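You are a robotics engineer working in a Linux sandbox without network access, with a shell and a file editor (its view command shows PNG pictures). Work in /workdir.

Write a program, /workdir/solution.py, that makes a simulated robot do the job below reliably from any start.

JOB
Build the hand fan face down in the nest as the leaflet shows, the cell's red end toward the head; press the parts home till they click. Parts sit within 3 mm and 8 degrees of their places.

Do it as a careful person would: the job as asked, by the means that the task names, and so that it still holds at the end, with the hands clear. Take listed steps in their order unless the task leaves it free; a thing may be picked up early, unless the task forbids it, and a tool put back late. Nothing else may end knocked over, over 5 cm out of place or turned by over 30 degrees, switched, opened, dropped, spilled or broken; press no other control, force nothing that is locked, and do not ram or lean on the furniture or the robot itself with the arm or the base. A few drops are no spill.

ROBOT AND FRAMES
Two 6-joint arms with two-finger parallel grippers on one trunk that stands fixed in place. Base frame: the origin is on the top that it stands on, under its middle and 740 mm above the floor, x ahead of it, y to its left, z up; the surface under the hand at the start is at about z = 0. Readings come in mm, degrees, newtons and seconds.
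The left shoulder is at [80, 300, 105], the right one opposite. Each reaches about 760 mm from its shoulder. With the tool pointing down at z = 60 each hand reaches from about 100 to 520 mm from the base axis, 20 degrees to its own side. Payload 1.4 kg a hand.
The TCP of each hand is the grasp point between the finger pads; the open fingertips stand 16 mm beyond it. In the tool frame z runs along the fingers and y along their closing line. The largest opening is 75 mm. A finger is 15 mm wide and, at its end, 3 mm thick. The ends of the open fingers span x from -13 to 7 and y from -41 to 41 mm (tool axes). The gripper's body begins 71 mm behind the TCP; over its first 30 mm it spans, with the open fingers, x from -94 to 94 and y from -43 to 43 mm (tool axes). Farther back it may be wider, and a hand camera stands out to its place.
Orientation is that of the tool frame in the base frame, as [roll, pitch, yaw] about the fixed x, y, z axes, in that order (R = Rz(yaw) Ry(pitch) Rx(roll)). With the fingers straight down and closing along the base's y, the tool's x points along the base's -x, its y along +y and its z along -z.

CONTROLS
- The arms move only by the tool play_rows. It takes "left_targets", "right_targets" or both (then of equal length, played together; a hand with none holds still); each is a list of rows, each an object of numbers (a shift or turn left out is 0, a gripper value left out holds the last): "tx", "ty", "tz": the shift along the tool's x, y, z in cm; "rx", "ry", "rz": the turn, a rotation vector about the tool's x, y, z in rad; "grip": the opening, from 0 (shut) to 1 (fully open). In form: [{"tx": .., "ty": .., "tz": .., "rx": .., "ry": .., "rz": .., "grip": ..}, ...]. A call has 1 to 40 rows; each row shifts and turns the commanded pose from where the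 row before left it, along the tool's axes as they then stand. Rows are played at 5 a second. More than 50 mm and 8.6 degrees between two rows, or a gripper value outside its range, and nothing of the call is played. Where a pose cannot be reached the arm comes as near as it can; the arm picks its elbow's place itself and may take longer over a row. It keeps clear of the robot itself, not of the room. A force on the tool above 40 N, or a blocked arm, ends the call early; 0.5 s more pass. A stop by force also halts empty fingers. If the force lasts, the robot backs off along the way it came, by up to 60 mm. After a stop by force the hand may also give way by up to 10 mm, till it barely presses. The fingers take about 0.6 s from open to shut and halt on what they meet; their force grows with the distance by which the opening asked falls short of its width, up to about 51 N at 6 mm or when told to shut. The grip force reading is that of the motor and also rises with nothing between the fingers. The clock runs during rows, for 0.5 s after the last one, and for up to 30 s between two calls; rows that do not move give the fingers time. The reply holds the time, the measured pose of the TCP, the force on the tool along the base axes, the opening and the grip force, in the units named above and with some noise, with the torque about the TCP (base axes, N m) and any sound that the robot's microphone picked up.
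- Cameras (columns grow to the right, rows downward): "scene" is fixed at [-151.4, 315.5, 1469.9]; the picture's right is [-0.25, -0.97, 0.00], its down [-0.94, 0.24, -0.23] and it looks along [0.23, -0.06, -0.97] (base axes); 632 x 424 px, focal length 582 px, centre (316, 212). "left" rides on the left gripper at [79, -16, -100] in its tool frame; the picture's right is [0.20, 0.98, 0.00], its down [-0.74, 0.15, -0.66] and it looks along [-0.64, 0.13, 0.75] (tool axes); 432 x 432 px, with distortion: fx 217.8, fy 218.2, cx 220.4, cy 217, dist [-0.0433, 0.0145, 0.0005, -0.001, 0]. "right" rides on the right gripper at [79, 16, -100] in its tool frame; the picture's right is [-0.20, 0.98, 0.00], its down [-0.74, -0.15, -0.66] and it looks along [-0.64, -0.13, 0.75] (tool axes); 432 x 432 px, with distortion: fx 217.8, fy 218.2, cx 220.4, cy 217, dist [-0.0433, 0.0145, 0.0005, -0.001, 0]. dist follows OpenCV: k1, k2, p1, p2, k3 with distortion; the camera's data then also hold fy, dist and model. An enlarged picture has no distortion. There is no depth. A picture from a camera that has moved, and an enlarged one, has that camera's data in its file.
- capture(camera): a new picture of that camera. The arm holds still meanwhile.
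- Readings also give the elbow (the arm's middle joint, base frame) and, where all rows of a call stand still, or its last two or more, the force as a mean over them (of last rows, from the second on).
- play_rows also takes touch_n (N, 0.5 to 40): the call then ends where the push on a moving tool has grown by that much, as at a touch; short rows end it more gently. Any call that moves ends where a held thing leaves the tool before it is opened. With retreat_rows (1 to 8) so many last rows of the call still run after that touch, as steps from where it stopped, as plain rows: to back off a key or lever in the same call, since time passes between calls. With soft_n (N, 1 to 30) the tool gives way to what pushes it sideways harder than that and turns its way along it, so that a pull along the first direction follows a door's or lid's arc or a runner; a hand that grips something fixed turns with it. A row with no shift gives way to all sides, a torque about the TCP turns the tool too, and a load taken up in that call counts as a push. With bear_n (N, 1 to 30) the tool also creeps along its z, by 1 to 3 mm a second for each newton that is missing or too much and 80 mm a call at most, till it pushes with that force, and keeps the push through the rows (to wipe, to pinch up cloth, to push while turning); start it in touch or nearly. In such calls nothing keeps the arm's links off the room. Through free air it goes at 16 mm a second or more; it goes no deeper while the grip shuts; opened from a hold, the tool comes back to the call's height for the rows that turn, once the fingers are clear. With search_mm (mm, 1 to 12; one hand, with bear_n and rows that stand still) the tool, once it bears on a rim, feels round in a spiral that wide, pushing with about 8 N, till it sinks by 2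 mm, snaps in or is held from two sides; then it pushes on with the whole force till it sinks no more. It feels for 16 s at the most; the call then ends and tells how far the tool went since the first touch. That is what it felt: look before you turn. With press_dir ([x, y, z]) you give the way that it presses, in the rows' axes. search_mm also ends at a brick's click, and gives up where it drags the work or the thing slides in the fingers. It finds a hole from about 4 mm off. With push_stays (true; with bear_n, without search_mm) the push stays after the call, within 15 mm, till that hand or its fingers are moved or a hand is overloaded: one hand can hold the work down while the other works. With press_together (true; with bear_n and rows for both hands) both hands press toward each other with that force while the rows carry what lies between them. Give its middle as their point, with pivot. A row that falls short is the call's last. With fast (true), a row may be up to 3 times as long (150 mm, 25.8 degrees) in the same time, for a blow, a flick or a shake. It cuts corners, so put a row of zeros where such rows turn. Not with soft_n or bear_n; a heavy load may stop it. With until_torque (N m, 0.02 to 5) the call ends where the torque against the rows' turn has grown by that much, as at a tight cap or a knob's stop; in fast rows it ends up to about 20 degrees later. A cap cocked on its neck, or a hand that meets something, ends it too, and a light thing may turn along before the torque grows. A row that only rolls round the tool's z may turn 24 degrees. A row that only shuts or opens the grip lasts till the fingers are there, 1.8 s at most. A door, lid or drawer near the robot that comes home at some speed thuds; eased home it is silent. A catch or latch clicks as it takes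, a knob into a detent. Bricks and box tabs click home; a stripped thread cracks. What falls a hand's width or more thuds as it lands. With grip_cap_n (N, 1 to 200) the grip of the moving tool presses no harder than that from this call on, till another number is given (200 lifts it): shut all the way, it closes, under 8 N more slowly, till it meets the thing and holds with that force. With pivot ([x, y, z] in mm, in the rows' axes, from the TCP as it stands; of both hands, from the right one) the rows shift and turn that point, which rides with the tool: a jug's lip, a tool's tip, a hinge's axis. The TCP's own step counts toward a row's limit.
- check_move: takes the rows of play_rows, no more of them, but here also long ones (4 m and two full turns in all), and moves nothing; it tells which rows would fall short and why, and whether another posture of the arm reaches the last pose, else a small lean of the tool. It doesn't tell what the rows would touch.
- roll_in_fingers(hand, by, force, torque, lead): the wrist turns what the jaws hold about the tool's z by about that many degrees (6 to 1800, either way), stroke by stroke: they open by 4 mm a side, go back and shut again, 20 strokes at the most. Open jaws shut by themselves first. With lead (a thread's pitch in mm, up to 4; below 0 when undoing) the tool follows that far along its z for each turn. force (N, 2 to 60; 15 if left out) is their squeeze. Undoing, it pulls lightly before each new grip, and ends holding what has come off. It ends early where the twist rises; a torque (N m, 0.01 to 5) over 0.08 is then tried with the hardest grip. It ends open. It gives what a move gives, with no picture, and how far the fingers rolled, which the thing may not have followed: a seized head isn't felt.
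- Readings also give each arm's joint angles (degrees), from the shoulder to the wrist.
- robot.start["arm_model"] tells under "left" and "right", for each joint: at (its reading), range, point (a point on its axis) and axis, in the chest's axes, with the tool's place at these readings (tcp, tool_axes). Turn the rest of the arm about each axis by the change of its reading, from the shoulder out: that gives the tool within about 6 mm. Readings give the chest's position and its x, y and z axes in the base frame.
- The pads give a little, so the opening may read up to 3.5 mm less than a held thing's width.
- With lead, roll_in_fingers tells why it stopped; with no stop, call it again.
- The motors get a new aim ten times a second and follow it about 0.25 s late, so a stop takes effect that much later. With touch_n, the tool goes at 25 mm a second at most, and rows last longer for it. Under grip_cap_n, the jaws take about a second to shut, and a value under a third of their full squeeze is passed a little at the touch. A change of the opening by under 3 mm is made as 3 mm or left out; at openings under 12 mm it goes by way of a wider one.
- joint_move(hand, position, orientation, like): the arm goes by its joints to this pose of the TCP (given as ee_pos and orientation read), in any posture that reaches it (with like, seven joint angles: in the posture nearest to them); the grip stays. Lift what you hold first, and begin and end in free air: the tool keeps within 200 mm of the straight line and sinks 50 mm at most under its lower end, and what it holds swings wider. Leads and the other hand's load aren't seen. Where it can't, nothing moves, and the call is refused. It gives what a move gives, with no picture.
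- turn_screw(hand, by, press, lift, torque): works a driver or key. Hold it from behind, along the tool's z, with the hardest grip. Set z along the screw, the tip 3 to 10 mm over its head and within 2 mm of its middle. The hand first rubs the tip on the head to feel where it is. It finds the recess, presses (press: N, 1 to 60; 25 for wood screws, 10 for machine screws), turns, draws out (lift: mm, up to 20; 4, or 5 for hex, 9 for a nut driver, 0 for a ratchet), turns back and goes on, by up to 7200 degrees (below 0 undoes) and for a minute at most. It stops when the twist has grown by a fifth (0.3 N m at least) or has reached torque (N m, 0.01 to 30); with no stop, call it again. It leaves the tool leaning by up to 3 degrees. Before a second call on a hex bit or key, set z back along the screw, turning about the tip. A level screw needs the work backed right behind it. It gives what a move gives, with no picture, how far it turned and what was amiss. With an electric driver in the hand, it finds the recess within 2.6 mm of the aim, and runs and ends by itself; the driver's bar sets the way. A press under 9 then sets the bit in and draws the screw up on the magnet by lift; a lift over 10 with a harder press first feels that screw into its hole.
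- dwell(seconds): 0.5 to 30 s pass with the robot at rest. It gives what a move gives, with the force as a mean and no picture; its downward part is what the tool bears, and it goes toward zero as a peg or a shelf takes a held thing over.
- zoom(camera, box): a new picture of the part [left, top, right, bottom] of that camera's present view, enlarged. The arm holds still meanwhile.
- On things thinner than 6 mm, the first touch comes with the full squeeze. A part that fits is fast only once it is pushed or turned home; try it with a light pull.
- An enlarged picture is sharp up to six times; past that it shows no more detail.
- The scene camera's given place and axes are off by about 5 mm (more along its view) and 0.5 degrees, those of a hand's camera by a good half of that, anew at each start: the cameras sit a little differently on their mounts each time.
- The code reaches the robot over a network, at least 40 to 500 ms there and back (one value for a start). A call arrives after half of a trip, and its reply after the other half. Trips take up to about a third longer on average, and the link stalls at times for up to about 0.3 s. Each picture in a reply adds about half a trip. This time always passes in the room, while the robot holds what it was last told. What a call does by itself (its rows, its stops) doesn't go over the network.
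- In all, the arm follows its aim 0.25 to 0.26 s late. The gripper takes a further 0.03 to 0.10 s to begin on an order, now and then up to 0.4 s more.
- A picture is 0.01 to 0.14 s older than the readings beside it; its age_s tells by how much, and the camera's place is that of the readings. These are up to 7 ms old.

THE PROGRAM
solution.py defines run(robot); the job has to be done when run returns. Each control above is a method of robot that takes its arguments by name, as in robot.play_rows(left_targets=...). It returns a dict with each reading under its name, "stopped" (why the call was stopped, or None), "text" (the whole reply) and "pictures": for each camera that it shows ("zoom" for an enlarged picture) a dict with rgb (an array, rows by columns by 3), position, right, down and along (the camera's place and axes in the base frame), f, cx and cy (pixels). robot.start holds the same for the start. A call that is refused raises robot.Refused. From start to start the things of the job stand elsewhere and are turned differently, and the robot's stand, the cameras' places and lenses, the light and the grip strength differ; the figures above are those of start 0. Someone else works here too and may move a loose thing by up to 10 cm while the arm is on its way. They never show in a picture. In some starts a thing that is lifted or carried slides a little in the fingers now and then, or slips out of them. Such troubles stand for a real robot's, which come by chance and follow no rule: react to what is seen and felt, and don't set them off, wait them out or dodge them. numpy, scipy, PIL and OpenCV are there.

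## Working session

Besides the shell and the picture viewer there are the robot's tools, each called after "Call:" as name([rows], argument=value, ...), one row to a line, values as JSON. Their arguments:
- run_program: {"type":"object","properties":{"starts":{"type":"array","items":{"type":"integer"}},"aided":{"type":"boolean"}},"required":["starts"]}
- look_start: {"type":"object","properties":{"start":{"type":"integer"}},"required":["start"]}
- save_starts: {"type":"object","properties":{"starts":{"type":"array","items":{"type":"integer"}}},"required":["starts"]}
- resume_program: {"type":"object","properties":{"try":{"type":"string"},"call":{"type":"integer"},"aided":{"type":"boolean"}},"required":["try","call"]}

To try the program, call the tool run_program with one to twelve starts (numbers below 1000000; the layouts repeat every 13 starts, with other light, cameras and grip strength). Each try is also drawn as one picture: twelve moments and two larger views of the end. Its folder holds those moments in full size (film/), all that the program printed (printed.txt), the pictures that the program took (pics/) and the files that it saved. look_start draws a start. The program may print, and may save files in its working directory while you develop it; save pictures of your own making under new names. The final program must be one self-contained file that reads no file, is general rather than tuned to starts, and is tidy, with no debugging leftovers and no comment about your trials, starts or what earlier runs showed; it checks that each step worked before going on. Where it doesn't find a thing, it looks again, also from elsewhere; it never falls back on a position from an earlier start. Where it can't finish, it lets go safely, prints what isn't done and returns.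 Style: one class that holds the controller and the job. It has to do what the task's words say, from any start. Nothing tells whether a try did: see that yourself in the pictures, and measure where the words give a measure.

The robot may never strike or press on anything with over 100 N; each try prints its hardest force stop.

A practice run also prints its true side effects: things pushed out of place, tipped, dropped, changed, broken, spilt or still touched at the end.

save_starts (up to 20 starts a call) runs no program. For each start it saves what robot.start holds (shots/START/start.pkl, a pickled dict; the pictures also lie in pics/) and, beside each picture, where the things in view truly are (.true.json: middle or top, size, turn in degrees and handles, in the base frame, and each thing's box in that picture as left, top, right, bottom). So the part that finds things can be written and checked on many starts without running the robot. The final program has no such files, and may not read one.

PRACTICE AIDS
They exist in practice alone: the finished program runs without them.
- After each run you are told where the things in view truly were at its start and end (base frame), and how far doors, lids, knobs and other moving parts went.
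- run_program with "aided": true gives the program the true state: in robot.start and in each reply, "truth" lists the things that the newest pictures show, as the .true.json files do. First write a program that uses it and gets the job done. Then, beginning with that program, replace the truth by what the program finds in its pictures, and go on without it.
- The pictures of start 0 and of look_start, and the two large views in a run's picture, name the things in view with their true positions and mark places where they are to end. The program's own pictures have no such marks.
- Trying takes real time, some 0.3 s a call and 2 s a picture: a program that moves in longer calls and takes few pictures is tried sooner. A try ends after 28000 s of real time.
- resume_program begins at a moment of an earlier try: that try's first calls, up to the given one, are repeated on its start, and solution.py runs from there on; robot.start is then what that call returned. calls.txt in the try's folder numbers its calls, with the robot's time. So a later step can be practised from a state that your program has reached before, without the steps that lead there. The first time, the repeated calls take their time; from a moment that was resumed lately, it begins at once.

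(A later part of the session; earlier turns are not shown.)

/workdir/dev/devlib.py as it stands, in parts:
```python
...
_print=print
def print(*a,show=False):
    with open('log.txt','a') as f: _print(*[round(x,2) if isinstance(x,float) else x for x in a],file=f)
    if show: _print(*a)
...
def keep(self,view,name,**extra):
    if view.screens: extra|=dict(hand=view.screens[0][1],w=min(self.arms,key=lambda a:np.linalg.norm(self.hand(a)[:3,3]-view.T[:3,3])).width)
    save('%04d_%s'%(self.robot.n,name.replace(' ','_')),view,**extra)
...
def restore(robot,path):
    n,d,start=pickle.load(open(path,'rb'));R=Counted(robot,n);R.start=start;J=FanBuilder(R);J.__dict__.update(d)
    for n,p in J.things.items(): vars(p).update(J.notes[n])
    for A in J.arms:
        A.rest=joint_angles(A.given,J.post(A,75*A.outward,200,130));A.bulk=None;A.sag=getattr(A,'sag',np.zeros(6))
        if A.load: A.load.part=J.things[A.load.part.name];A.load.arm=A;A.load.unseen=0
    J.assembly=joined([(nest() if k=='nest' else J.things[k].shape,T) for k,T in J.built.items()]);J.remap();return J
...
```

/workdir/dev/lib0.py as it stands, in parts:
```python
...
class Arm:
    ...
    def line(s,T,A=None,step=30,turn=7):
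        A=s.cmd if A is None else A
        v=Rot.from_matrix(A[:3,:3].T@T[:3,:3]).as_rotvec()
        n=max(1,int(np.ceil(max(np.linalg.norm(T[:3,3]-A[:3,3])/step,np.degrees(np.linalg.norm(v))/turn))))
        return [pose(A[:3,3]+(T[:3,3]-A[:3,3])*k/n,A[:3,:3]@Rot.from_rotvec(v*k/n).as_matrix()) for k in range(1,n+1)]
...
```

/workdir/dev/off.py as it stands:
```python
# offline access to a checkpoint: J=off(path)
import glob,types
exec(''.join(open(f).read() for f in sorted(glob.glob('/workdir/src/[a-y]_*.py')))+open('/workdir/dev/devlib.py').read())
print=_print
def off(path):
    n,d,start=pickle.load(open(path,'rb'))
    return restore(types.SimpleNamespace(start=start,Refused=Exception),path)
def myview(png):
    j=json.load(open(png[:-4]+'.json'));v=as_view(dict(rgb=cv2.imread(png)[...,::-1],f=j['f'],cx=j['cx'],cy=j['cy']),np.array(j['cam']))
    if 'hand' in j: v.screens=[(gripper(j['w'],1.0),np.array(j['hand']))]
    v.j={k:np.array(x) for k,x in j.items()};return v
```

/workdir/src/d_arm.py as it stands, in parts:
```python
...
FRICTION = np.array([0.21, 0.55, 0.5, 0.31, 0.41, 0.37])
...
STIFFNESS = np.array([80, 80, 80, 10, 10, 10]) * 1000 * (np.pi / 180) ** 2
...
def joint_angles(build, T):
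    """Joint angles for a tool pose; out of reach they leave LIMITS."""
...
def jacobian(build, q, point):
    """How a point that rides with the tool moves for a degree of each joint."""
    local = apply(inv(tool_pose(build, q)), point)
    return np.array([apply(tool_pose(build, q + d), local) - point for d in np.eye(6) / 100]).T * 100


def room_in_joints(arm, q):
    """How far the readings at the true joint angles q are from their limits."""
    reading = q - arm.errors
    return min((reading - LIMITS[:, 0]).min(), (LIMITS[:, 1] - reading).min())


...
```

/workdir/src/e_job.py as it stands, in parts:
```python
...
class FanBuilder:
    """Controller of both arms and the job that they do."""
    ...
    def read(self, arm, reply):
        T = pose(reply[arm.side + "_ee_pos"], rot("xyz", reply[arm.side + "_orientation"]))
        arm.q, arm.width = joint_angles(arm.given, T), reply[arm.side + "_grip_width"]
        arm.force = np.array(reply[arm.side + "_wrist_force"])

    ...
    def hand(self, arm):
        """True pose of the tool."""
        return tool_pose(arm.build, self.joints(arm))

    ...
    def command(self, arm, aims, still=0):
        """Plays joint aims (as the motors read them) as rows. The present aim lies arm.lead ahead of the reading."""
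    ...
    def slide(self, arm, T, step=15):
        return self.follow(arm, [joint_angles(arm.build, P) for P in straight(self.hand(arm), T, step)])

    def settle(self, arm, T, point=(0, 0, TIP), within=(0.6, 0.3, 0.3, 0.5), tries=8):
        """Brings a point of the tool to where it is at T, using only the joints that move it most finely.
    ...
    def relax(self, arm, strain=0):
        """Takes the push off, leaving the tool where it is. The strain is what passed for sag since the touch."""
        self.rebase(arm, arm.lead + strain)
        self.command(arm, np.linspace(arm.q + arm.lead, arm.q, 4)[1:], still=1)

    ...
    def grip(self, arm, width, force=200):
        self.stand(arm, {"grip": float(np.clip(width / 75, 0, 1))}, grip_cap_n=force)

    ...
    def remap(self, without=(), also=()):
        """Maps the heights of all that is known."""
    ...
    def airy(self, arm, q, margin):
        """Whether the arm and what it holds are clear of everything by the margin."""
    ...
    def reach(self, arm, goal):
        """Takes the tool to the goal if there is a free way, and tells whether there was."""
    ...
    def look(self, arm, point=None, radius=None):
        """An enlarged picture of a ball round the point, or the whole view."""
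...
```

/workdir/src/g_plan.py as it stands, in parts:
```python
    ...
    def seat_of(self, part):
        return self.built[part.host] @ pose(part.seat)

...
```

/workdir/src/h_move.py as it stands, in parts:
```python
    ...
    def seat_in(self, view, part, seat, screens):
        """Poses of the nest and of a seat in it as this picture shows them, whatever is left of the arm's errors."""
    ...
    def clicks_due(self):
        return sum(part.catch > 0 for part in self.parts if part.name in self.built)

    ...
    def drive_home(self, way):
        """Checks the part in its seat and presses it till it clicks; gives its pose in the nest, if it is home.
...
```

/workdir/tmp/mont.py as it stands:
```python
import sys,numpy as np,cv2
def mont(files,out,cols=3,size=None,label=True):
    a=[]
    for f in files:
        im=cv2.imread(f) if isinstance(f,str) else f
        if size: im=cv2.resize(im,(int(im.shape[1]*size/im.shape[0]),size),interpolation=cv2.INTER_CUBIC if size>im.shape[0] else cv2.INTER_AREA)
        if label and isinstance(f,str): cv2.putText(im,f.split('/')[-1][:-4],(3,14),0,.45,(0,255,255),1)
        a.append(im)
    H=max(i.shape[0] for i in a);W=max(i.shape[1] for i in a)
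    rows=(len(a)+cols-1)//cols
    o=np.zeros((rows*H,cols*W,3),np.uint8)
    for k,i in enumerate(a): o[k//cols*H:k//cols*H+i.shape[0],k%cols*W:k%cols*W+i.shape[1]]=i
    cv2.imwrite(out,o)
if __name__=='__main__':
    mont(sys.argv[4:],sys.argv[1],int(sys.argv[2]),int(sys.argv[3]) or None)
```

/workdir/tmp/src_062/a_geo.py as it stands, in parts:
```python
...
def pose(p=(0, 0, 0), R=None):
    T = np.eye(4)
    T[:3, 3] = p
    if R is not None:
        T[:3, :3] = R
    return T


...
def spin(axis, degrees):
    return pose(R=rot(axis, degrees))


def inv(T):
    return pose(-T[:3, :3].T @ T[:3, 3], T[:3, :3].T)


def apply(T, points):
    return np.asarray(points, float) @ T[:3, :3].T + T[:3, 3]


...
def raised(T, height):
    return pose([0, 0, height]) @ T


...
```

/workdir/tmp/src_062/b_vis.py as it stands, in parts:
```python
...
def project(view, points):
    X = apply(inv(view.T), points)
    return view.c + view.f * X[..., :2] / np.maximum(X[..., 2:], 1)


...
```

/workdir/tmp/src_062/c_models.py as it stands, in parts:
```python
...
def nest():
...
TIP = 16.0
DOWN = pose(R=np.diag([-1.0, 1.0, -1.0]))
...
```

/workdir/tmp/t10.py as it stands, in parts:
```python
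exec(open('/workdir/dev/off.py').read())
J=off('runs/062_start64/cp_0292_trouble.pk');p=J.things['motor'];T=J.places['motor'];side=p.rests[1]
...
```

View /workdir/tmp/m.png

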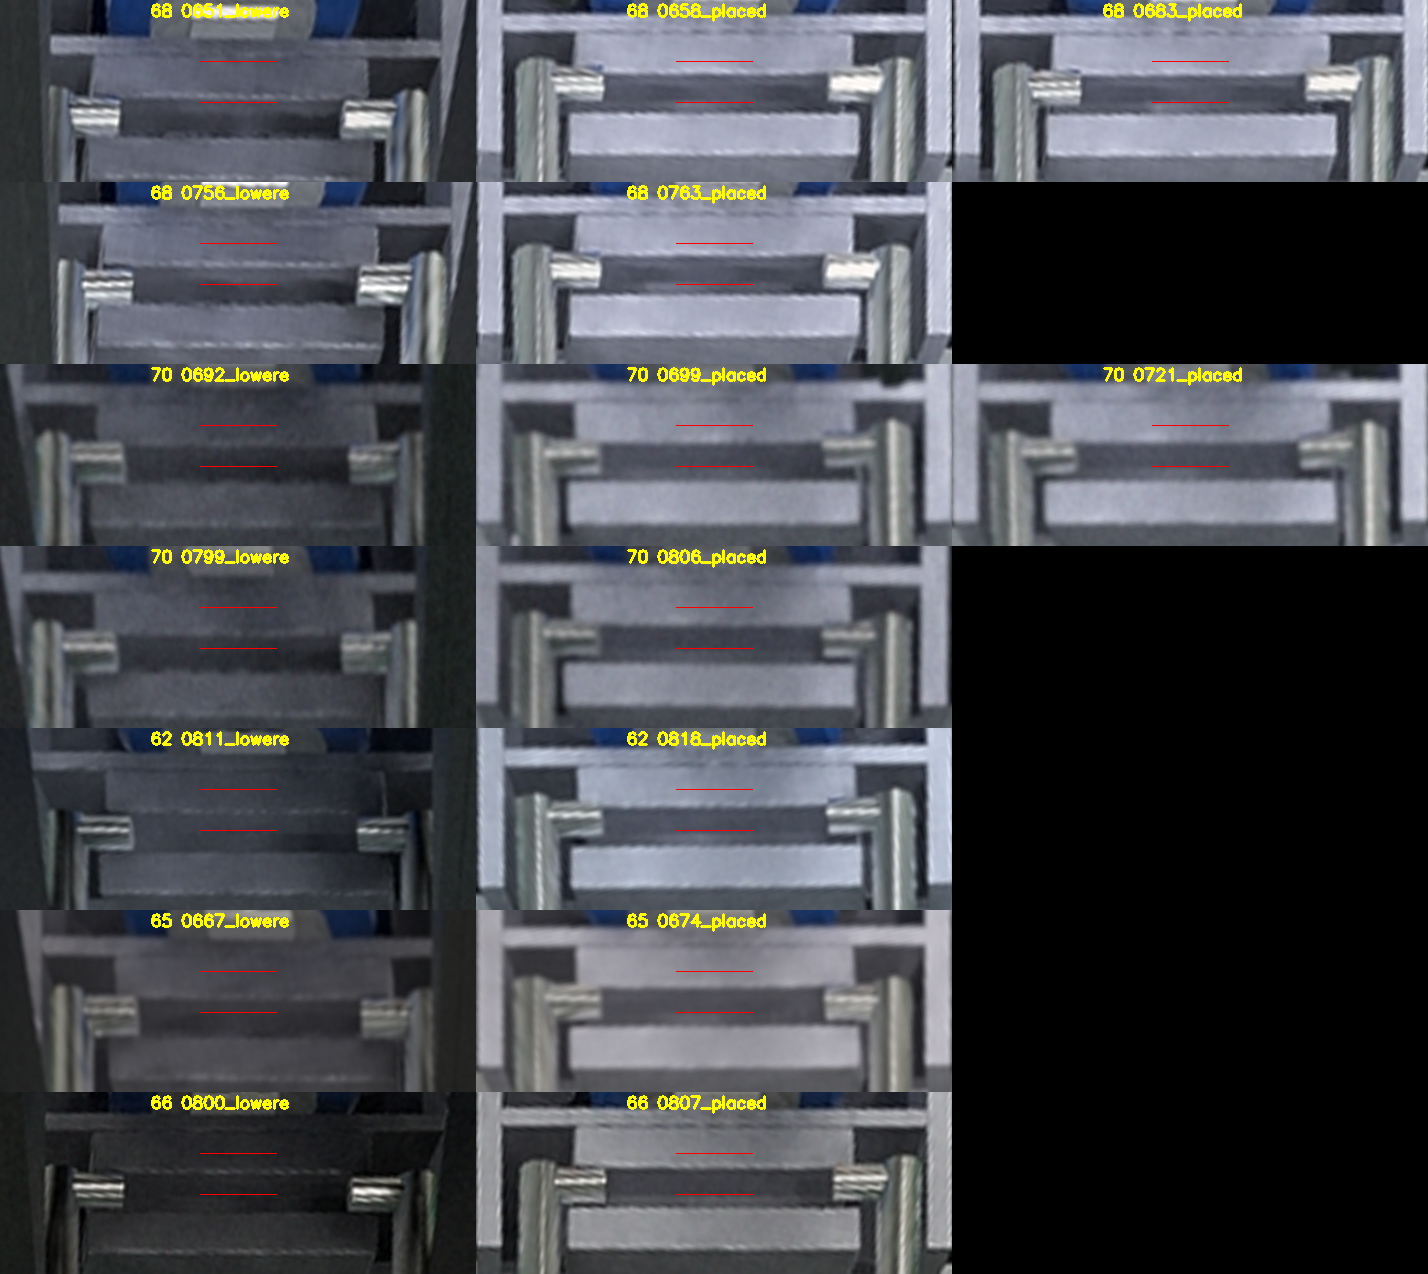

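```bash
cd /workdir && ls runs/062_start68/cp_* runs/062_start70/cp_* | grep -i loop; sed -n '655,660p' runs/062_start68/calls.txt | cut -c1-150; awk '/^plan wire loop/{f=1} /built wire loop/{f=0} f' runs/062_start68/log.txt | grep -v settle | cut -c1-170 | head -32
```

```text
runs/062_start68/cp_0635_over_wire_loop.pk
runs/062_start68/cp_0746_over_wire_loop.pk
runs/062_start68/cp_0783_built_wire_loop.pk
runs/062_start70/cp_0678_over_wire_loop.pk
runs/062_start70/cp_0783_over_wire_loop.pk
runs/062_start70/cp_0828_built_wire_loop.pk
655 875.2 s play_rows
656 876.3 s play_rows
657 877.2 s play_rows
658 877.4 s zoom
659 880.2 s play_rows
660 896.2 s play_rows
plan wire loop right direct 0.87 0
  sight [-0.84  1.61 -0.07  0.05  0.03 -0.56] 0.73 r 243.06 free z 0.46
  grip 27.4 28.6 off [0.03 0.43 0.06] [-0.17  0.23  0.16]
  in hand [-0.41  0.01 -0.03  0.11 -0.24 -0.87] 0.7 49.69 0.7 49.69 
== checkpoint 635 over wire loop t 1172 cpu 107
  in hand [ 0.13  0.02  0.1  -0.   -0.04  0.12] 0.58 35.88 0.6 37.42 
  nest [ 0.85 -0.21 -0.11  0.05  0.02 -0.08] 0.56
  work [-0.15 -0.19 -0.03  0.    0.01  0.15] 0.48
  in hand [0.02 0.02 0.02 0.02 0.01 0.06] 0.62 40.49 0.66 44.98 
  nest [ 0.26  0.1  -0.17  0.    0.01  0.15] 0.57
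  work [-0.18 -0.17 -0.04  0.    0.01  0.17] 0.48
  start [-1.85  0.09  6.85] dipped [-0.49 -2.21  2.31]
  lowered [-0.49 -2.21  2.31] [-0.9 -1.3  5.5]
  nest [-0.48  0.26 -0.53 -0.01  0.02  0.16] 0.52
  work [-0.05 -0.05 -0.02  0.    0.    0.05] 0.41
  visual gap [-1.73  0.08  2.72] encoder [-2.28  0.48  2.34] yaw -0.5 0.49
  strain [-0.09  0.03  0.09 -0.09  0.21  0.04]
  relaxed [-0.6  -2.16  2.86] [-0.6 -0.4  3.3]
  nest [ 0.38  0.06  0.   -0.    0.02  0.11] 0.59
  work [ 0.   -0.07 -0.01  0.    0.    0.14] 0.5
  placed [0.36 0.2  1.2  5.15 0.04 0.32] 0.51 74.34 0.39 35.04 
  steady [ 1.45 -1.36  0.73] [ 1.5 -1.   9. ] [-47.4   41.6   85.21  15.47  52.9  -44.46]
  push 24 [-0.76 -1.55 -2.15] [-1.7  2.6 23.1]
  nest [ 0.55 -0.11  0.31  0.02  0.01  0.04] 0.55
  work [ 0.04 -0.1  -0.01  0.    0.    0.12] 0.45
  placed [0.6  0.1  1.2  5.27 0.01 0.92] 0.48 64.12 0.44 54.66 
  steady [ 1.24 -1.11  1.04] [1.8 0.1 9.1] [-49.5   46.96  66.25  38.76  48.99 -14.06]
  push 29 [-1.26 -2.64 -4.57] [ 0.4  0.9 26.1]
  nest [ 0.05  0.33 -0.03  0.    0.02  0.14] 0.57
  work [ 0.08 -0.11 -0.01  0.    0.    0.2 ] 0.47
  placed [ 0.51  0.1   1.2   5.03 -0.02  1.11] 0.48 65.39 0.39 32.0 
  steady [-0.56 -0.49  0.63] [-0.2 -0.1  7.8] [-49.59  47.03  66.18  39.28  49.18 -14.14]
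```

```bash
cd /workdir && cat > tmp/body.py <<'E'
def bear2(self, arm, T, point, F):
    q, start = joint_angles(arm.build, T), arm.q + arm.lead
    give = np.array(F) @ jacobian(arm.build, q, apply(T, point)) / STIFFNESS
    aim = q - arm.errors - arm.play + give + np.clip(give, -FRICTION, FRICTION)
    return self.command(arm, np.linspace(start, aim, 2 + int(np.abs(aim - start).max() / 1.2))[1:], still=2)
def push(self, arm, goal, most):
    self.slide(arm, raised(goal, 5), 5)
    self.settle(arm, raised(goal, 5), within=(1, 0.5, 0.5, 2))
    self.slide(arm, goal, 3)
    Y=self.nest[:3,1];R=self.nest[:3,:3]
    for f,l in PLAN:
        bear2(self,arm,goal,(0,0,TIP),np.array([0,0,-f])+l*Y)
        o=R.T@(apply(self.hand(arm),[0,0,TIP])-apply(goal,[0,0,TIP]))
        v=self.look(arm,apply(goal,[0,0,TIP]),22);self.keep(v,'push %d %d'%(f,l),seat=self.nest@self.seat_of(self.things['wire loop']))
        _print(f,l,o,R.T@arm.force,self.clicks-self.clicks_due())
        if self.clicks > self.clicks_due(): break
    self.relax(arm)
    self.slide(arm, raised(self.hand(arm), 18), 8)
    raise SystemExit
FanBuilder.push=push
PLAN=[(4,0),(9,0),(14,0),(19,0),(24,0),(9,0),(9,-1.5),(9,-3),(14,-3),(19,-3),(24,-3)]
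def run(robot):
    J=restore(robot,'/workdir/runs/062_start68/cp_0635_over_wire_loop.pk')
    arm=[a for a in J.arms if a.load][0];way=arm.load;arm.load=None;J.read(arm,robot.start);arm.lead=np.zeros(6)
    try: J.drive_home(way)
    except SystemExit: pass
E
./mk tmp/body.py
```

```text
built
```

Call:
resume_program(try="062_start68", call=657)

```text
start 68: the program ran to its end; ended at 943 s after 51 calls; force stops 0; side effects: hf rotor is still touched; picture: runs/073_start68/film.png
truly, at the start (base frame, mm): front housing middle [244.0, 163.0, 13.0], turned -133.0 degrees; ceramic cooler tile middle [159.0, 25.0, 16.0], turned -97.0 degrees; round grille middle [261.0, -462.0, 6.0], turned -124.0 degrees; copper heat sink middle [221.0, 91.0, 5.0], turned 69.0 degrees; small motor middle [30.0, 94.0, 8.0], turned 12.0 degrees; small rotor middle [94.0, 150.0, 8.0], turned -131.0 degrees; bare frame middle [365.0, 14.0, 9.0], turned 13.0 degrees; driver board middle [153.0, -25.0, 19.0], turned -97.0 degrees; banded cell middle [380.0, -218.0, 9.0], turned -144.0 degrees; cell clamp middle [237.0, -306.0, 6.0], turned -132.0 degrees; wire loop middle [146.0, -75.0, 16.0], turned -97.0 degrees; open back shell middle [363.0, -361.0, 17.0], turned -2.0 degrees; trim ring middle [122.0, -544.0, 5.0], turned 36.0 degrees; carton of front housings middle [543.0, 345.0, 55.0], turned -92.0 degrees; hand fan leaflet middle [550.0, -183.0, 133.0], turned -86.0 degrees; carton of back shells middle [549.0, 155.0, 70.0], turned -91.0 degrees
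truly, at the end (base frame, mm): front housing middle [282.0, -175.0, 23.0], turned -89.0 degrees; round grille middle [261.0, -462.0, 6.0], turned -124.0 degrees; copper heat sink middle [282.0, -175.0, 24.0], turned 1.0 degrees; small motor middle [282.0, -175.0, 33.0], turned 12.0 degrees; small rotor middle [282.0, -175.0, 46.0], turned -94.0 degrees; bare frame middle [231.0, -175.0, 31.0], turned -90.0 degrees; driver board middle [241.0, -175.0, 37.0], turned -90.0 degrees; banded cell middle [196.0, -175.0, 35.0], turned -90.0 degrees; cell clamp middle [197.0, -175.0, 39.0], turned -90.0 degrees; wire loop middle [143.0, -175.0, 35.0], turned -90.0 degrees; open back shell middle [363.0, -361.0, 17.0], turned -2.0 degrees; trim ring middle [122.0, -544.0, 5.0], turned 36.0 degrees; parts pallet middle [153.0, -25.0, 8.0], turned -97.0 degrees; hand fan leaflet middle [550.0, -183.0, 133.0], turned -86.0 degrees; carton of back shells middle [549.0, 155.0, 70.0], turned -91.0 degrees; carton of rotors middle [543.0, -505.0, 85.0], turned -89.0 degrees
4 0 [ 1.18 -0.48 -0.54] [-0.6 -0.1  4.7] 0
9 0 [ 1.49 -0.18 -1.13] [ 0.  -0.1 10.1] 0
14 0 [ 1.75 -0.39 -1.49] [-0.4 -0.1 14.2] 0
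19 0 [ 2.12 -0.2  -1.79] [-0.9  0.2 17.8] 0
24 0 [ 2.57 -0.63 -2.53] [-0.7 -1.  21.9] 0
9 0 [ 1.93 -0.24 -1.18] [ 0.3 -0.3 11.2] 0
9 -1.5 [ 1.18 -1.38 -1.13] [ 0.2 -0.1 10.9] 0
9 -3 [ 0.68 -3.24 -0.77] [1.29 2.1  9.6 ] 0
14 -3 [ 1.31 -2.75 -1.25] [-0.   1.5 14.8] 0
19 -3 [ 1.17 -2.19 -1.68] [ 0.3  1.6 19.2] 0
24 -3 [ 2.11 -3.3  -2.96] [-0.91  2.2  22.2 ] 0
```

```bash
cd /workdir && ls runs/073_start68/my/ && python3 tmp/mont.py tmp/m.png 3 500 $(ls runs/073_start68/my/*push* | sed -n '1p;3p;5p;6p;8p;11p')
```

```text
0639_placed_wire_loop.json
0639_placed_wire_loop.png
0654_push_4_0.json
0654_push_4_0.png
0657_push_9_0.json
0657_push_9_0.png
0660_push_14_0.json
0660_push_14_0.png
0663_push_19_0.json
0663_push_19_0.png
0666_push_24_0.json
0666_push_24_0.png
0669_push_9_0.json
0669_push_9_0.png
0672_push_9_-1.json
0672_push_9_-1.png
0675_push_9_-3.json
0675_push_9_-3.png
0678_push_14_-3.json
0678_push_14_-3.png
0681_push_19_-3.json
0681_push_19_-3.png
0684_push_24_-3.json
0684_push_24_-3.pngTraceback (most recent call last):
  File "/workdir/tmp/mont.py", line 15, in <module>
    mont(sys.argv[4:],sys.argv[1],int(sys.argv[2]),int(sys.argv[3]) or None)
    ~~~~^^^^^^^^^^^^^^^^^^^^^^^^^^^^^^^^^^^^^^^^^^^^^^^^^^^^^^^^^^^^^^^^^^^^
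  File "/workdir/tmp/mont.py", line 6, in mont
    if size: im=cv2.resize(im,(int(im.shape[1]*size/im.shape[0]),size),interpolation=cv2.INTER_CUBIC if size>im.shape[0] else cv2.INTER_AREA)
                                   ^^^^^^^^
AttributeError: 'NoneType' object has no attribute 'shape'
```

View /workdir/tmp/m.png

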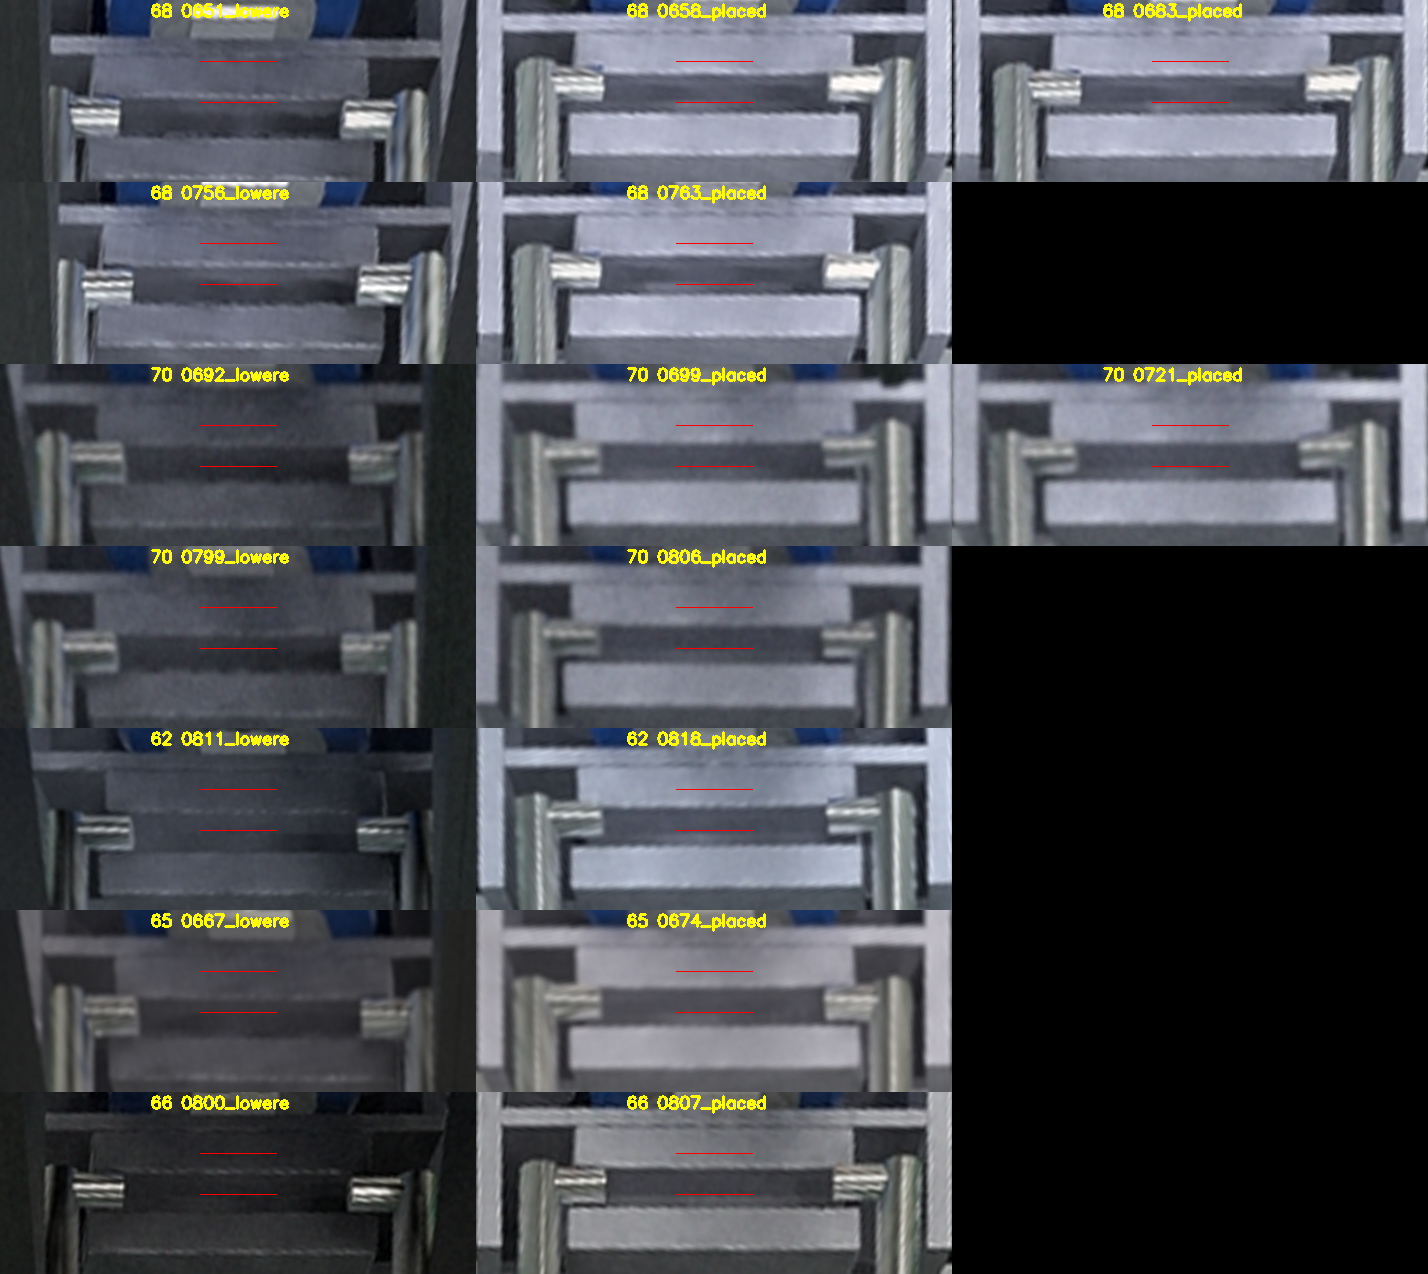

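```bash
cd /workdir && python3 tmp/mont.py tmp/m2.png 3 460 $(ls runs/073_start68/my/*push*.png | sed -n '1p;3p;5p;6p;8p;11p')
```

```text
(no output)
```

View /workdir/tmp/m2.png

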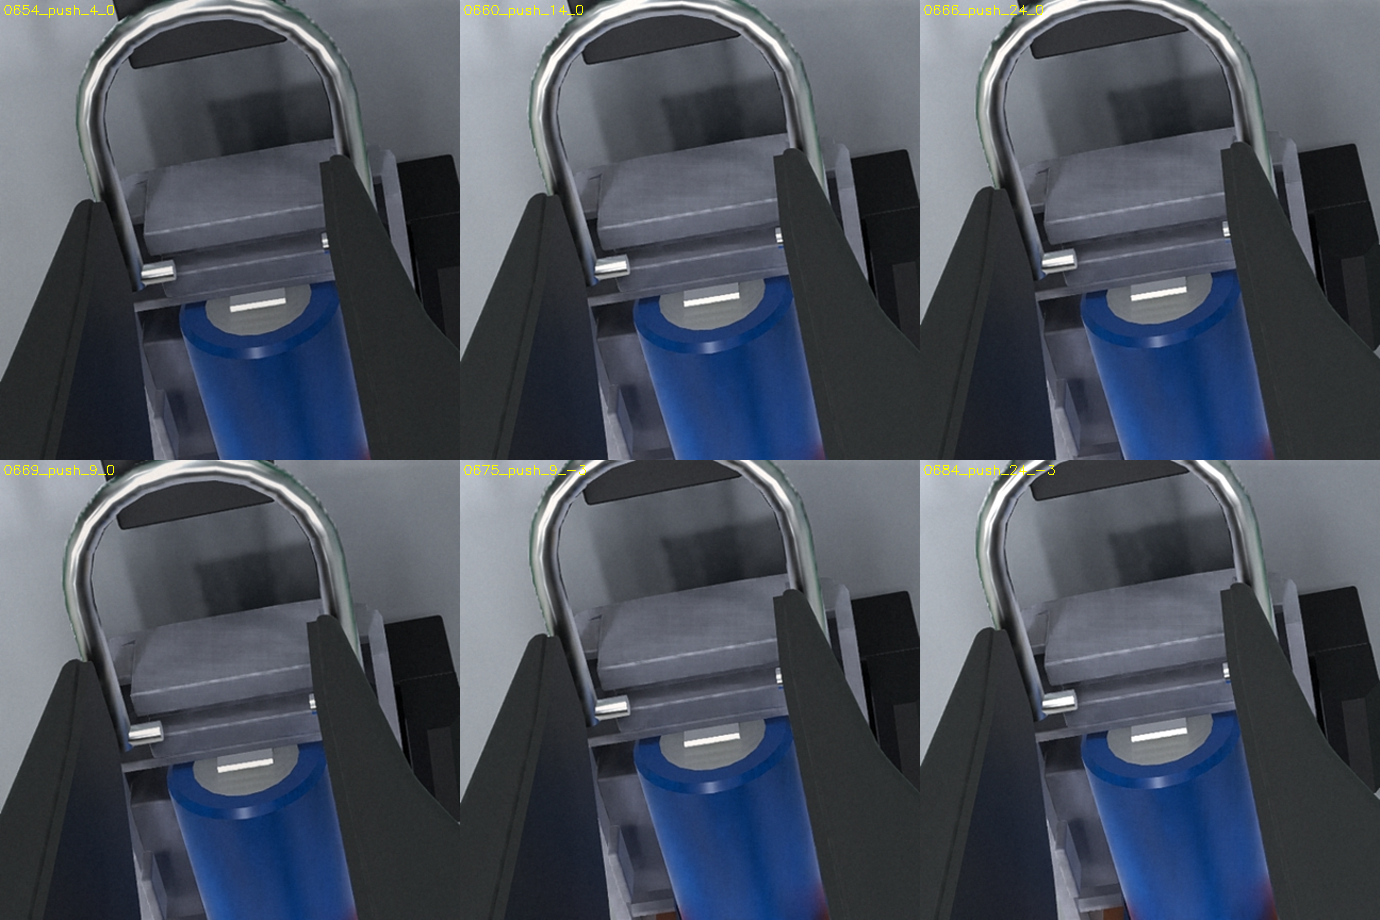

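```bash
cd /workdir && cat > tmp/body.py <<'E'
def run(robot):
    J=restore(robot,'/workdir/runs/062_start68/cp_0635_over_wire_loop.pk')
    arm=[a for a in J.arms if a.load][0];way=arm.load;arm.load=None;J.read(arm,robot.start);arm.lead=np.zeros(6);part=way.part
    J.grip(arm,74);S=J.nest@way.seat;pt=apply(S,[0,15,4])
    for a in (0,60,90,120,180,240,270,300):
        opts=[]
        for lean in (0,-15,15):
          for h in (25,40):
           for d in (0,-20,20):
            T=pose(pt+[0,0,h+16])@pose(R=S[:3,:3])@spin('z',a)@DOWN@pose([d,0,0])@spin('y',lean);q=joint_angles(arm.build,T)
            if room_in_joints(arm,q)>3 and J.airy(arm,q,3): opts.append(T)
        if not opts or not J.reach(arm,opts[0]): _print(a,'no');continue
        v=J.look(arm,apply(S,part.middle),part.radius+20);nest,seat=J.seat_in(v,part,way.seat,[(part.shape,S)])
        J.keep(v,'side %d'%a,seat=seat);_print(a,apply(inv(seat),v.T[:3,3]))
E
./mk tmp/body.py
```

```text
built
```

Call:
resume_program(try="062_start68", call=657)

```text
start 68: the program ran to its end; ended at 903 s after 19 calls; force stops 0; side effects: none; picture: runs/074_start68/film.png
truly, at the start (base frame, mm): front housing middle [244.0, 163.0, 13.0], turned -133.0 degrees; ceramic cooler tile middle [159.0, 25.0, 16.0], turned -97.0 degrees; round grille middle [261.0, -462.0, 6.0], turned -124.0 degrees; copper heat sink middle [221.0, 91.0, 5.0], turned 69.0 degrees; small motor middle [30.0, 94.0, 8.0], turned 12.0 degrees; small rotor middle [94.0, 150.0, 8.0], turned -131.0 degrees; bare frame middle [365.0, 14.0, 9.0], turned 13.0 degrees; driver board middle [153.0, -25.0, 19.0], turned -97.0 degrees; banded cell middle [380.0, -218.0, 9.0], turned -144.0 degrees; cell clamp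 middle [237.0, -306.0, 6.0], turned -132.0 degrees; wire loop middle [146.0, -75.0, 16.0], turned -97.0 degrees; open back shell middle [363.0, -361.0, 17.0], turned -2.0 degrees; trim ring middle [122.0, -544.0, 5.0], turned 36.0 degrees; carton of front housings middle [543.0, 345.0, 55.0], turned -92.0 degrees; hand fan leaflet middle [550.0, -183.0, 133.0], turned -86.0 degrees; carton of back shells middle [549.0, 155.0, 70.0], turned -91.0 degrees
truly, at the end (base frame, mm): front housing middle [282.0, -175.0, 23.0], turned -89.0 degrees; round grille middle [261.0, -462.0, 6.0], turned -124.0 degrees; small rotor middle [282.0, -175.0, 46.0], turned -94.0 degrees; bare frame middle [231.0, -175.0, 32.0], turned -90.0 degrees; driver board middle [241.0, -175.0, 37.0], turned -90.0 degrees; banded cell middle [196.0, -175.0, 35.0], turned -90.0 degrees; cell clamp middle [197.0, -175.0, 39.0], turned -90.0 degrees; wire loop middle [143.0, -176.0, 35.0], turned -90.0 degrees; open back shell middle [363.0, -361.0, 17.0], turned -2.0 degrees; trim ring middle [122.0, -544.0, 5.0], turned 36.0 degrees; parts pallet middle [153.0, -25.0, 8.0], turned -97.0 degrees; yellow tray middle [-7.0, 700.0, 15.0], turned -90.0 degrees; hand fan leaflet middle [550.0, -183.0, 133.0], turned -86.0 degrees; strap tin middle [-2.0, 870.0, 12.0], turned -90.0 degrees
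0 no
60 [-54.07 -47.04 149.91]
90 [-17.78 -66.43 147.21]
120 [ 25.36 -65.39 147.09]
180 [ 81.87  -2.   146.49]
240 [ 56.03  77.9  149.07]
270 [ 16.76  94.3  147.34]
300 no
```

```bash
cd /workdir && cat > tmp/t11.py <<'E'
exec(open('/workdir/dev/off.py').read())
ims=[]
for f in sorted(glob.glob('runs/074_start68/my/*side*.png')):
    v=myview(f);seat=v.j['seat'];S=14
    xs,ys=np.meshgrid(np.arange(-17,17,1/S),np.arange(23,8,-1/S))
    uv=project(v,apply(seat,np.stack([xs,ys,0*xs+4.3],-1).reshape(-1,3))).reshape(*xs.shape,2).astype(np.float32)
    im=cv2.remap(np.ascontiguousarray(v.rgb[...,::-1]),uv[...,0],uv[...,1],cv2.INTER_CUBIC)
    for y in (16.63,13.7): cv2.line(im,(200,int((23-y)*S)),(276,int((23-y)*S)),(0,0,255),1)
    cv2.putText(im,f[-12:-4],(150,16),0,.55,(0,255,255),2);ims.append(cv2.resize(im,None,fx=1.4,fy=1.4,interpolation=cv2.INTER_CUBIC))
cv2.imwrite('tmp/m.png',np.vstack([np.hstack(ims[k:k+2]) for k in (0,2,4)]))
E
python3 tmp/t11.py
```

```text
(no output)
```

View /workdir/tmp/m.png

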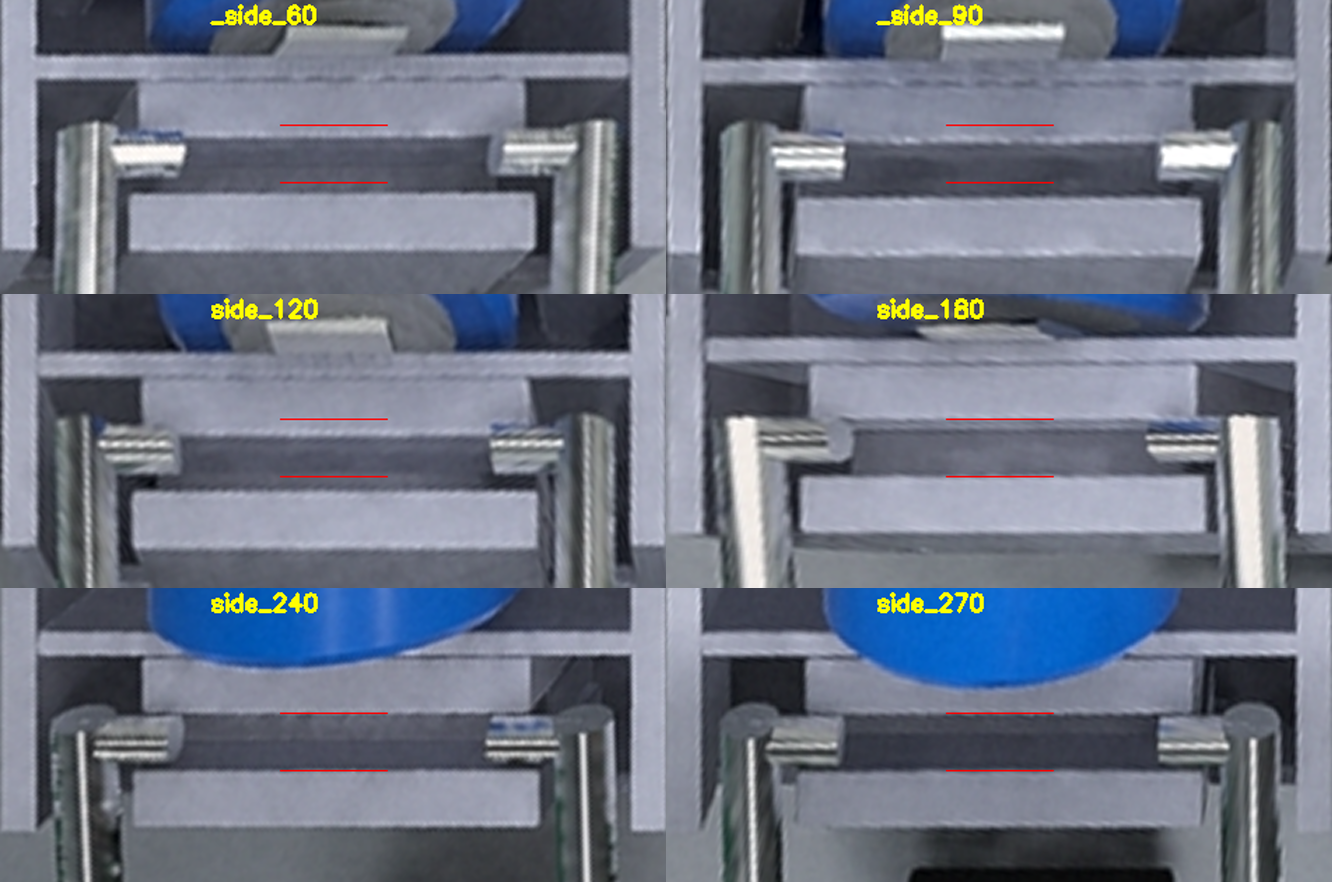

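```bash
cd /workdir && cat > tmp/body.py <<'E'
def bear2(self, arm, T, point, F):
    q, start = joint_angles(arm.build, T), arm.q + arm.lead
    give = np.array(F) @ jacobian(arm.build, q, apply(T, point)) / STIFFNESS
    aim = q - arm.errors - arm.play + give + np.clip(give, -FRICTION, FRICTION)
    return self.command(arm, np.linspace(start, aim, 2 + int(np.abs(aim - start).max() / 1.2))[1:], still=2)
def push(self, arm, goal, most):
    self.slide(arm, raised(goal, 5), 5)
    self.settle(arm, raised(goal, 5), within=(1, 0.5, 0.5, 2))
    self.slide(arm, goal, 3)
    Y=self.nest[:3,1];R=self.nest[:3,:3];part=self.things['wire loop'];S=self.nest@self.seat_of(part)
    for f,l in PLAN:
        bear2(self,arm,goal,(0,0,TIP),np.array([0,0,-f])+l*Y)
        o=R.T@(apply(self.hand(arm),[0,0,TIP])-apply(goal,[0,0,TIP]))
        v=self.look(arm,apply(goal,[0,0,TIP]),32);nest,seat=self.seat_in(v,part,self.seat_of(part),[(part.shape,S)]);self.keep(v,'side %d %d'%(f,l*10),seat=seat)
        _print(f,l,o,R.T@arm.force,self.clicks-self.clicks_due())
        if self.clicks > self.clicks_due(): break
    self.relax(arm)
    self.slide(arm, raised(self.hand(arm), 18), 8)
    raise SystemExit
FanBuilder.push=push
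PLAN=[(1.5,0),(1.5,-.7),(1.5,-1.4),(1.5,-2.1),(9,-1),(19,0),(24,0)]
def run(robot):
    J=restore(robot,'/workdir/runs/062_start68/cp_0635_over_wire_loop.pk')
    arm=[a for a in J.arms if a.load][0];way=arm.load;arm.load=None;J.read(arm,robot.start);arm.lead=np.zeros(6)
    try: J.drive_home(way)
    except SystemExit: pass
E
./mk tmp/body.py
```

```text
built
```

Call:
resume_program(try="062_start68", call=657)

```text
start 68: the program ran to its end; ended at 937 s after 39 calls; force stops 0; side effects: hf rotor is still touched; picture: runs/075_start68/film.png
truly, at the start (base frame, mm): front housing middle [244.0, 163.0, 13.0], turned -133.0 degrees; ceramic cooler tile middle [159.0, 25.0, 16.0], turned -97.0 degrees; round grille middle [261.0, -462.0, 6.0], turned -124.0 degrees; copper heat sink middle [221.0, 91.0, 5.0], turned 69.0 degrees; small motor middle [30.0, 94.0, 8.0], turned 12.0 degrees; small rotor middle [94.0, 150.0, 8.0], turned -131.0 degrees; bare frame middle [365.0, 14.0, 9.0], turned 13.0 degrees; driver board middle [153.0, -25.0, 19.0], turned -97.0 degrees; banded cell middle [380.0, -218.0, 9.0], turned -144.0 degrees; cell clamp middle [237.0, -306.0, 6.0], turned -132.0 degrees; wire loop middle [146.0, -75.0, 16.0], turned -97.0 degrees; open back shell middle [363.0, -361.0, 17.0], turned -2.0 degrees; trim ring middle [122.0, -544.0, 5.0], turned 36.0 degrees; carton of front housings middle [543.0, 345.0, 55.0], turned -92.0 degrees; hand fan leaflet middle [550.0, -183.0, 133.0], turned -86.0 degrees; carton of back shells middle [549.0, 155.0, 70.0], turned -91.0 degrees
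truly, at the end (base frame, mm): front housing middle [282.0, -175.0, 23.0], turned -89.0 degrees; round grille middle [261.0, -462.0, 6.0], turned -124.0 degrees; copper heat sink middle [282.0, -175.0, 24.0], turned 1.0 degrees; small motor middle [282.0, -175.0, 33.0], turned 12.0 degrees; small rotor middle [282.0, -175.0, 46.0], turned -94.0 degrees; bare frame middle [231.0, -175.0, 31.0], turned -90.0 degrees; driver board middle [241.0, -175.0, 37.0], turned -90.0 degrees; banded cell middle [196.0, -175.0, 35.0], turned -90.0 degrees; cell clamp middle [197.0, -175.0, 39.0], turned -90.0 degrees; wire loop middle [143.0, -175.0, 35.0], turned -90.0 degrees; open back shell middle [363.0, -361.0, 17.0], turned -2.0 degrees; trim ring middle [122.0, -544.0, 5.0], turned 36.0 degrees; parts pallet middle [153.0, -25.0, 8.0], turned -97.0 degrees; hand fan leaflet middle [550.0, -183.0, 133.0], turned -86.0 degrees; carton of back shells middle [549.0, 155.0, 70.0], turned -91.0 degrees; carton of rotors middle [543.0, -505.0, 85.0], turned -89.0 degrees
1.5 0 [ 1.37 -0.77 -0.39] [ 0.3 -1.   3.1] 0
1.5 -0.7 [ 0.9  -1.95 -0.28] [ 0.7 -0.2  3.1] 0
1.5 -1.4 [ 1.3  -4.41  0.34] [0.2 0.9 0.8] 0
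1.5 -2.1 [  4.55 -10.38  -0.91] [-0.7 -0.3  0. ] 0
9 -1 [ 6.6  -7.14 -5.43] [ 1.31 -2.1   4.5 ] 0
19 0 [ 7.55 -6.55 -6.5 ] [ 1.11 -2.5  15.9 ] 0
24 0 [ 7.85 -6.47 -6.96] [-0.9 -1.3 18.7] 0
```

```bash
cd /workdir && sed -i "s#glob.glob('runs/074_start68/my/\*side\*.png')#glob.glob('runs/%s/my/*side*.png'%sys.argv[1])#; s#^cv2.imwrite.*#ims+=[ims[0]*0]*5;cv2.imwrite('tmp/m.png',cv2.resize(np.vstack([np.hstack(ims[k:k+2]) for k in (0,2,4)]),None,fx=.7,fy=.7))#" tmp/t11.py && python3 tmp/t11.py 075_start68
```

```text
(no output)
```

View /workdir/tmp/m.png

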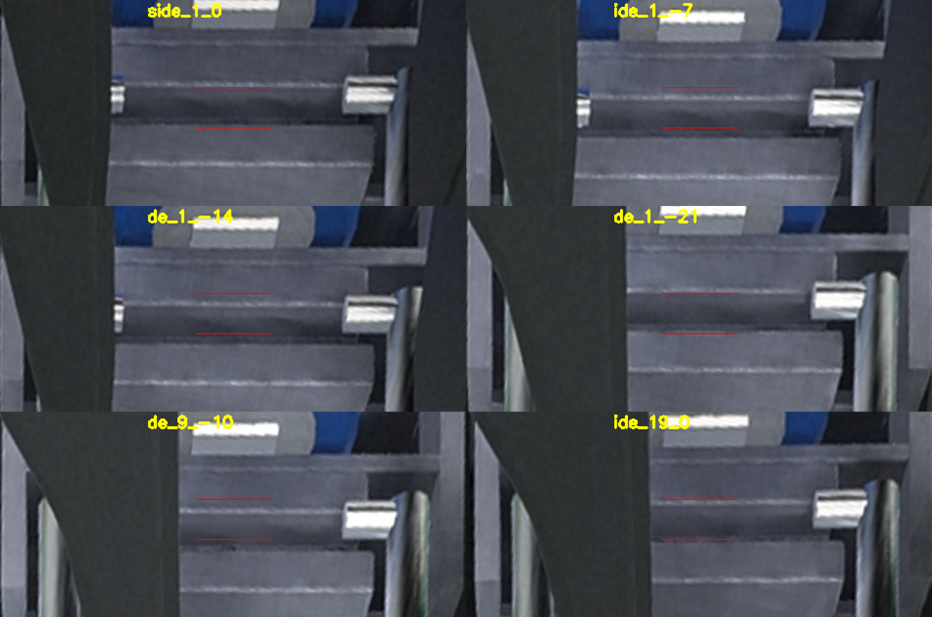

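```bash
cd /workdir && python3 - <<'E'
import glob,re
for f in sorted(glob.glob('runs/0[3-6]?_start*/log.txt')):
    if f.split('/')[1][:3] not in('039','053','055','062'): continue
    seq='';name=''
    for l in open(f):
        if l.startswith('plan '): name=' '.join(l.split()[1:3]);seq=''
        elif l.startswith('  push'): seq+='P'
        elif l.startswith('centre'): seq+='C'
        elif l.startswith('  grip'): seq+='g'
        elif 'checkpoint' in l and 'built' in l:
            if len(seq.split('g')[-1])>1 or seq.count('g')>1: print(f.split('/')[1],l.split('built')[1].split(' t ')[0],seq,end='; ')
E
```

```text
039_start29  wire loop gPP; 039_start30  cell clamp gPPP; 039_start31  cell gPPPgPPPgP; 039_start32  cell clamp gPPP; 039_start32  wire loop gPP; 039_start35  back shell gPPP; 039_start36  cell clamp ggPPP; 039_start36  wire loop gPP; 055_start50  wire loop gPP; 055_start50  back shell gPPP; 055_start53  wire loop gPPPgPP; 055_start53  back shell gPPP; 055_start54  trim ring gPP; 055_start55  wire loop gPP; 055_start56  wire loop gPPPgP; 055_start56  trim ring ggP; 055_start57  grille gPPP; 055_start60  cell gggP; 055_start60  wire loop gPPPgPPPgP; 062_start61  wire loop gPPPgP; 062_start66  cell ggP; 062_start67  wire loop gPP; 062_start68  wire loop gPPPgP; 062_start70  wire loop gPPPgP; 062_start71  heat sink ggP; 
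```

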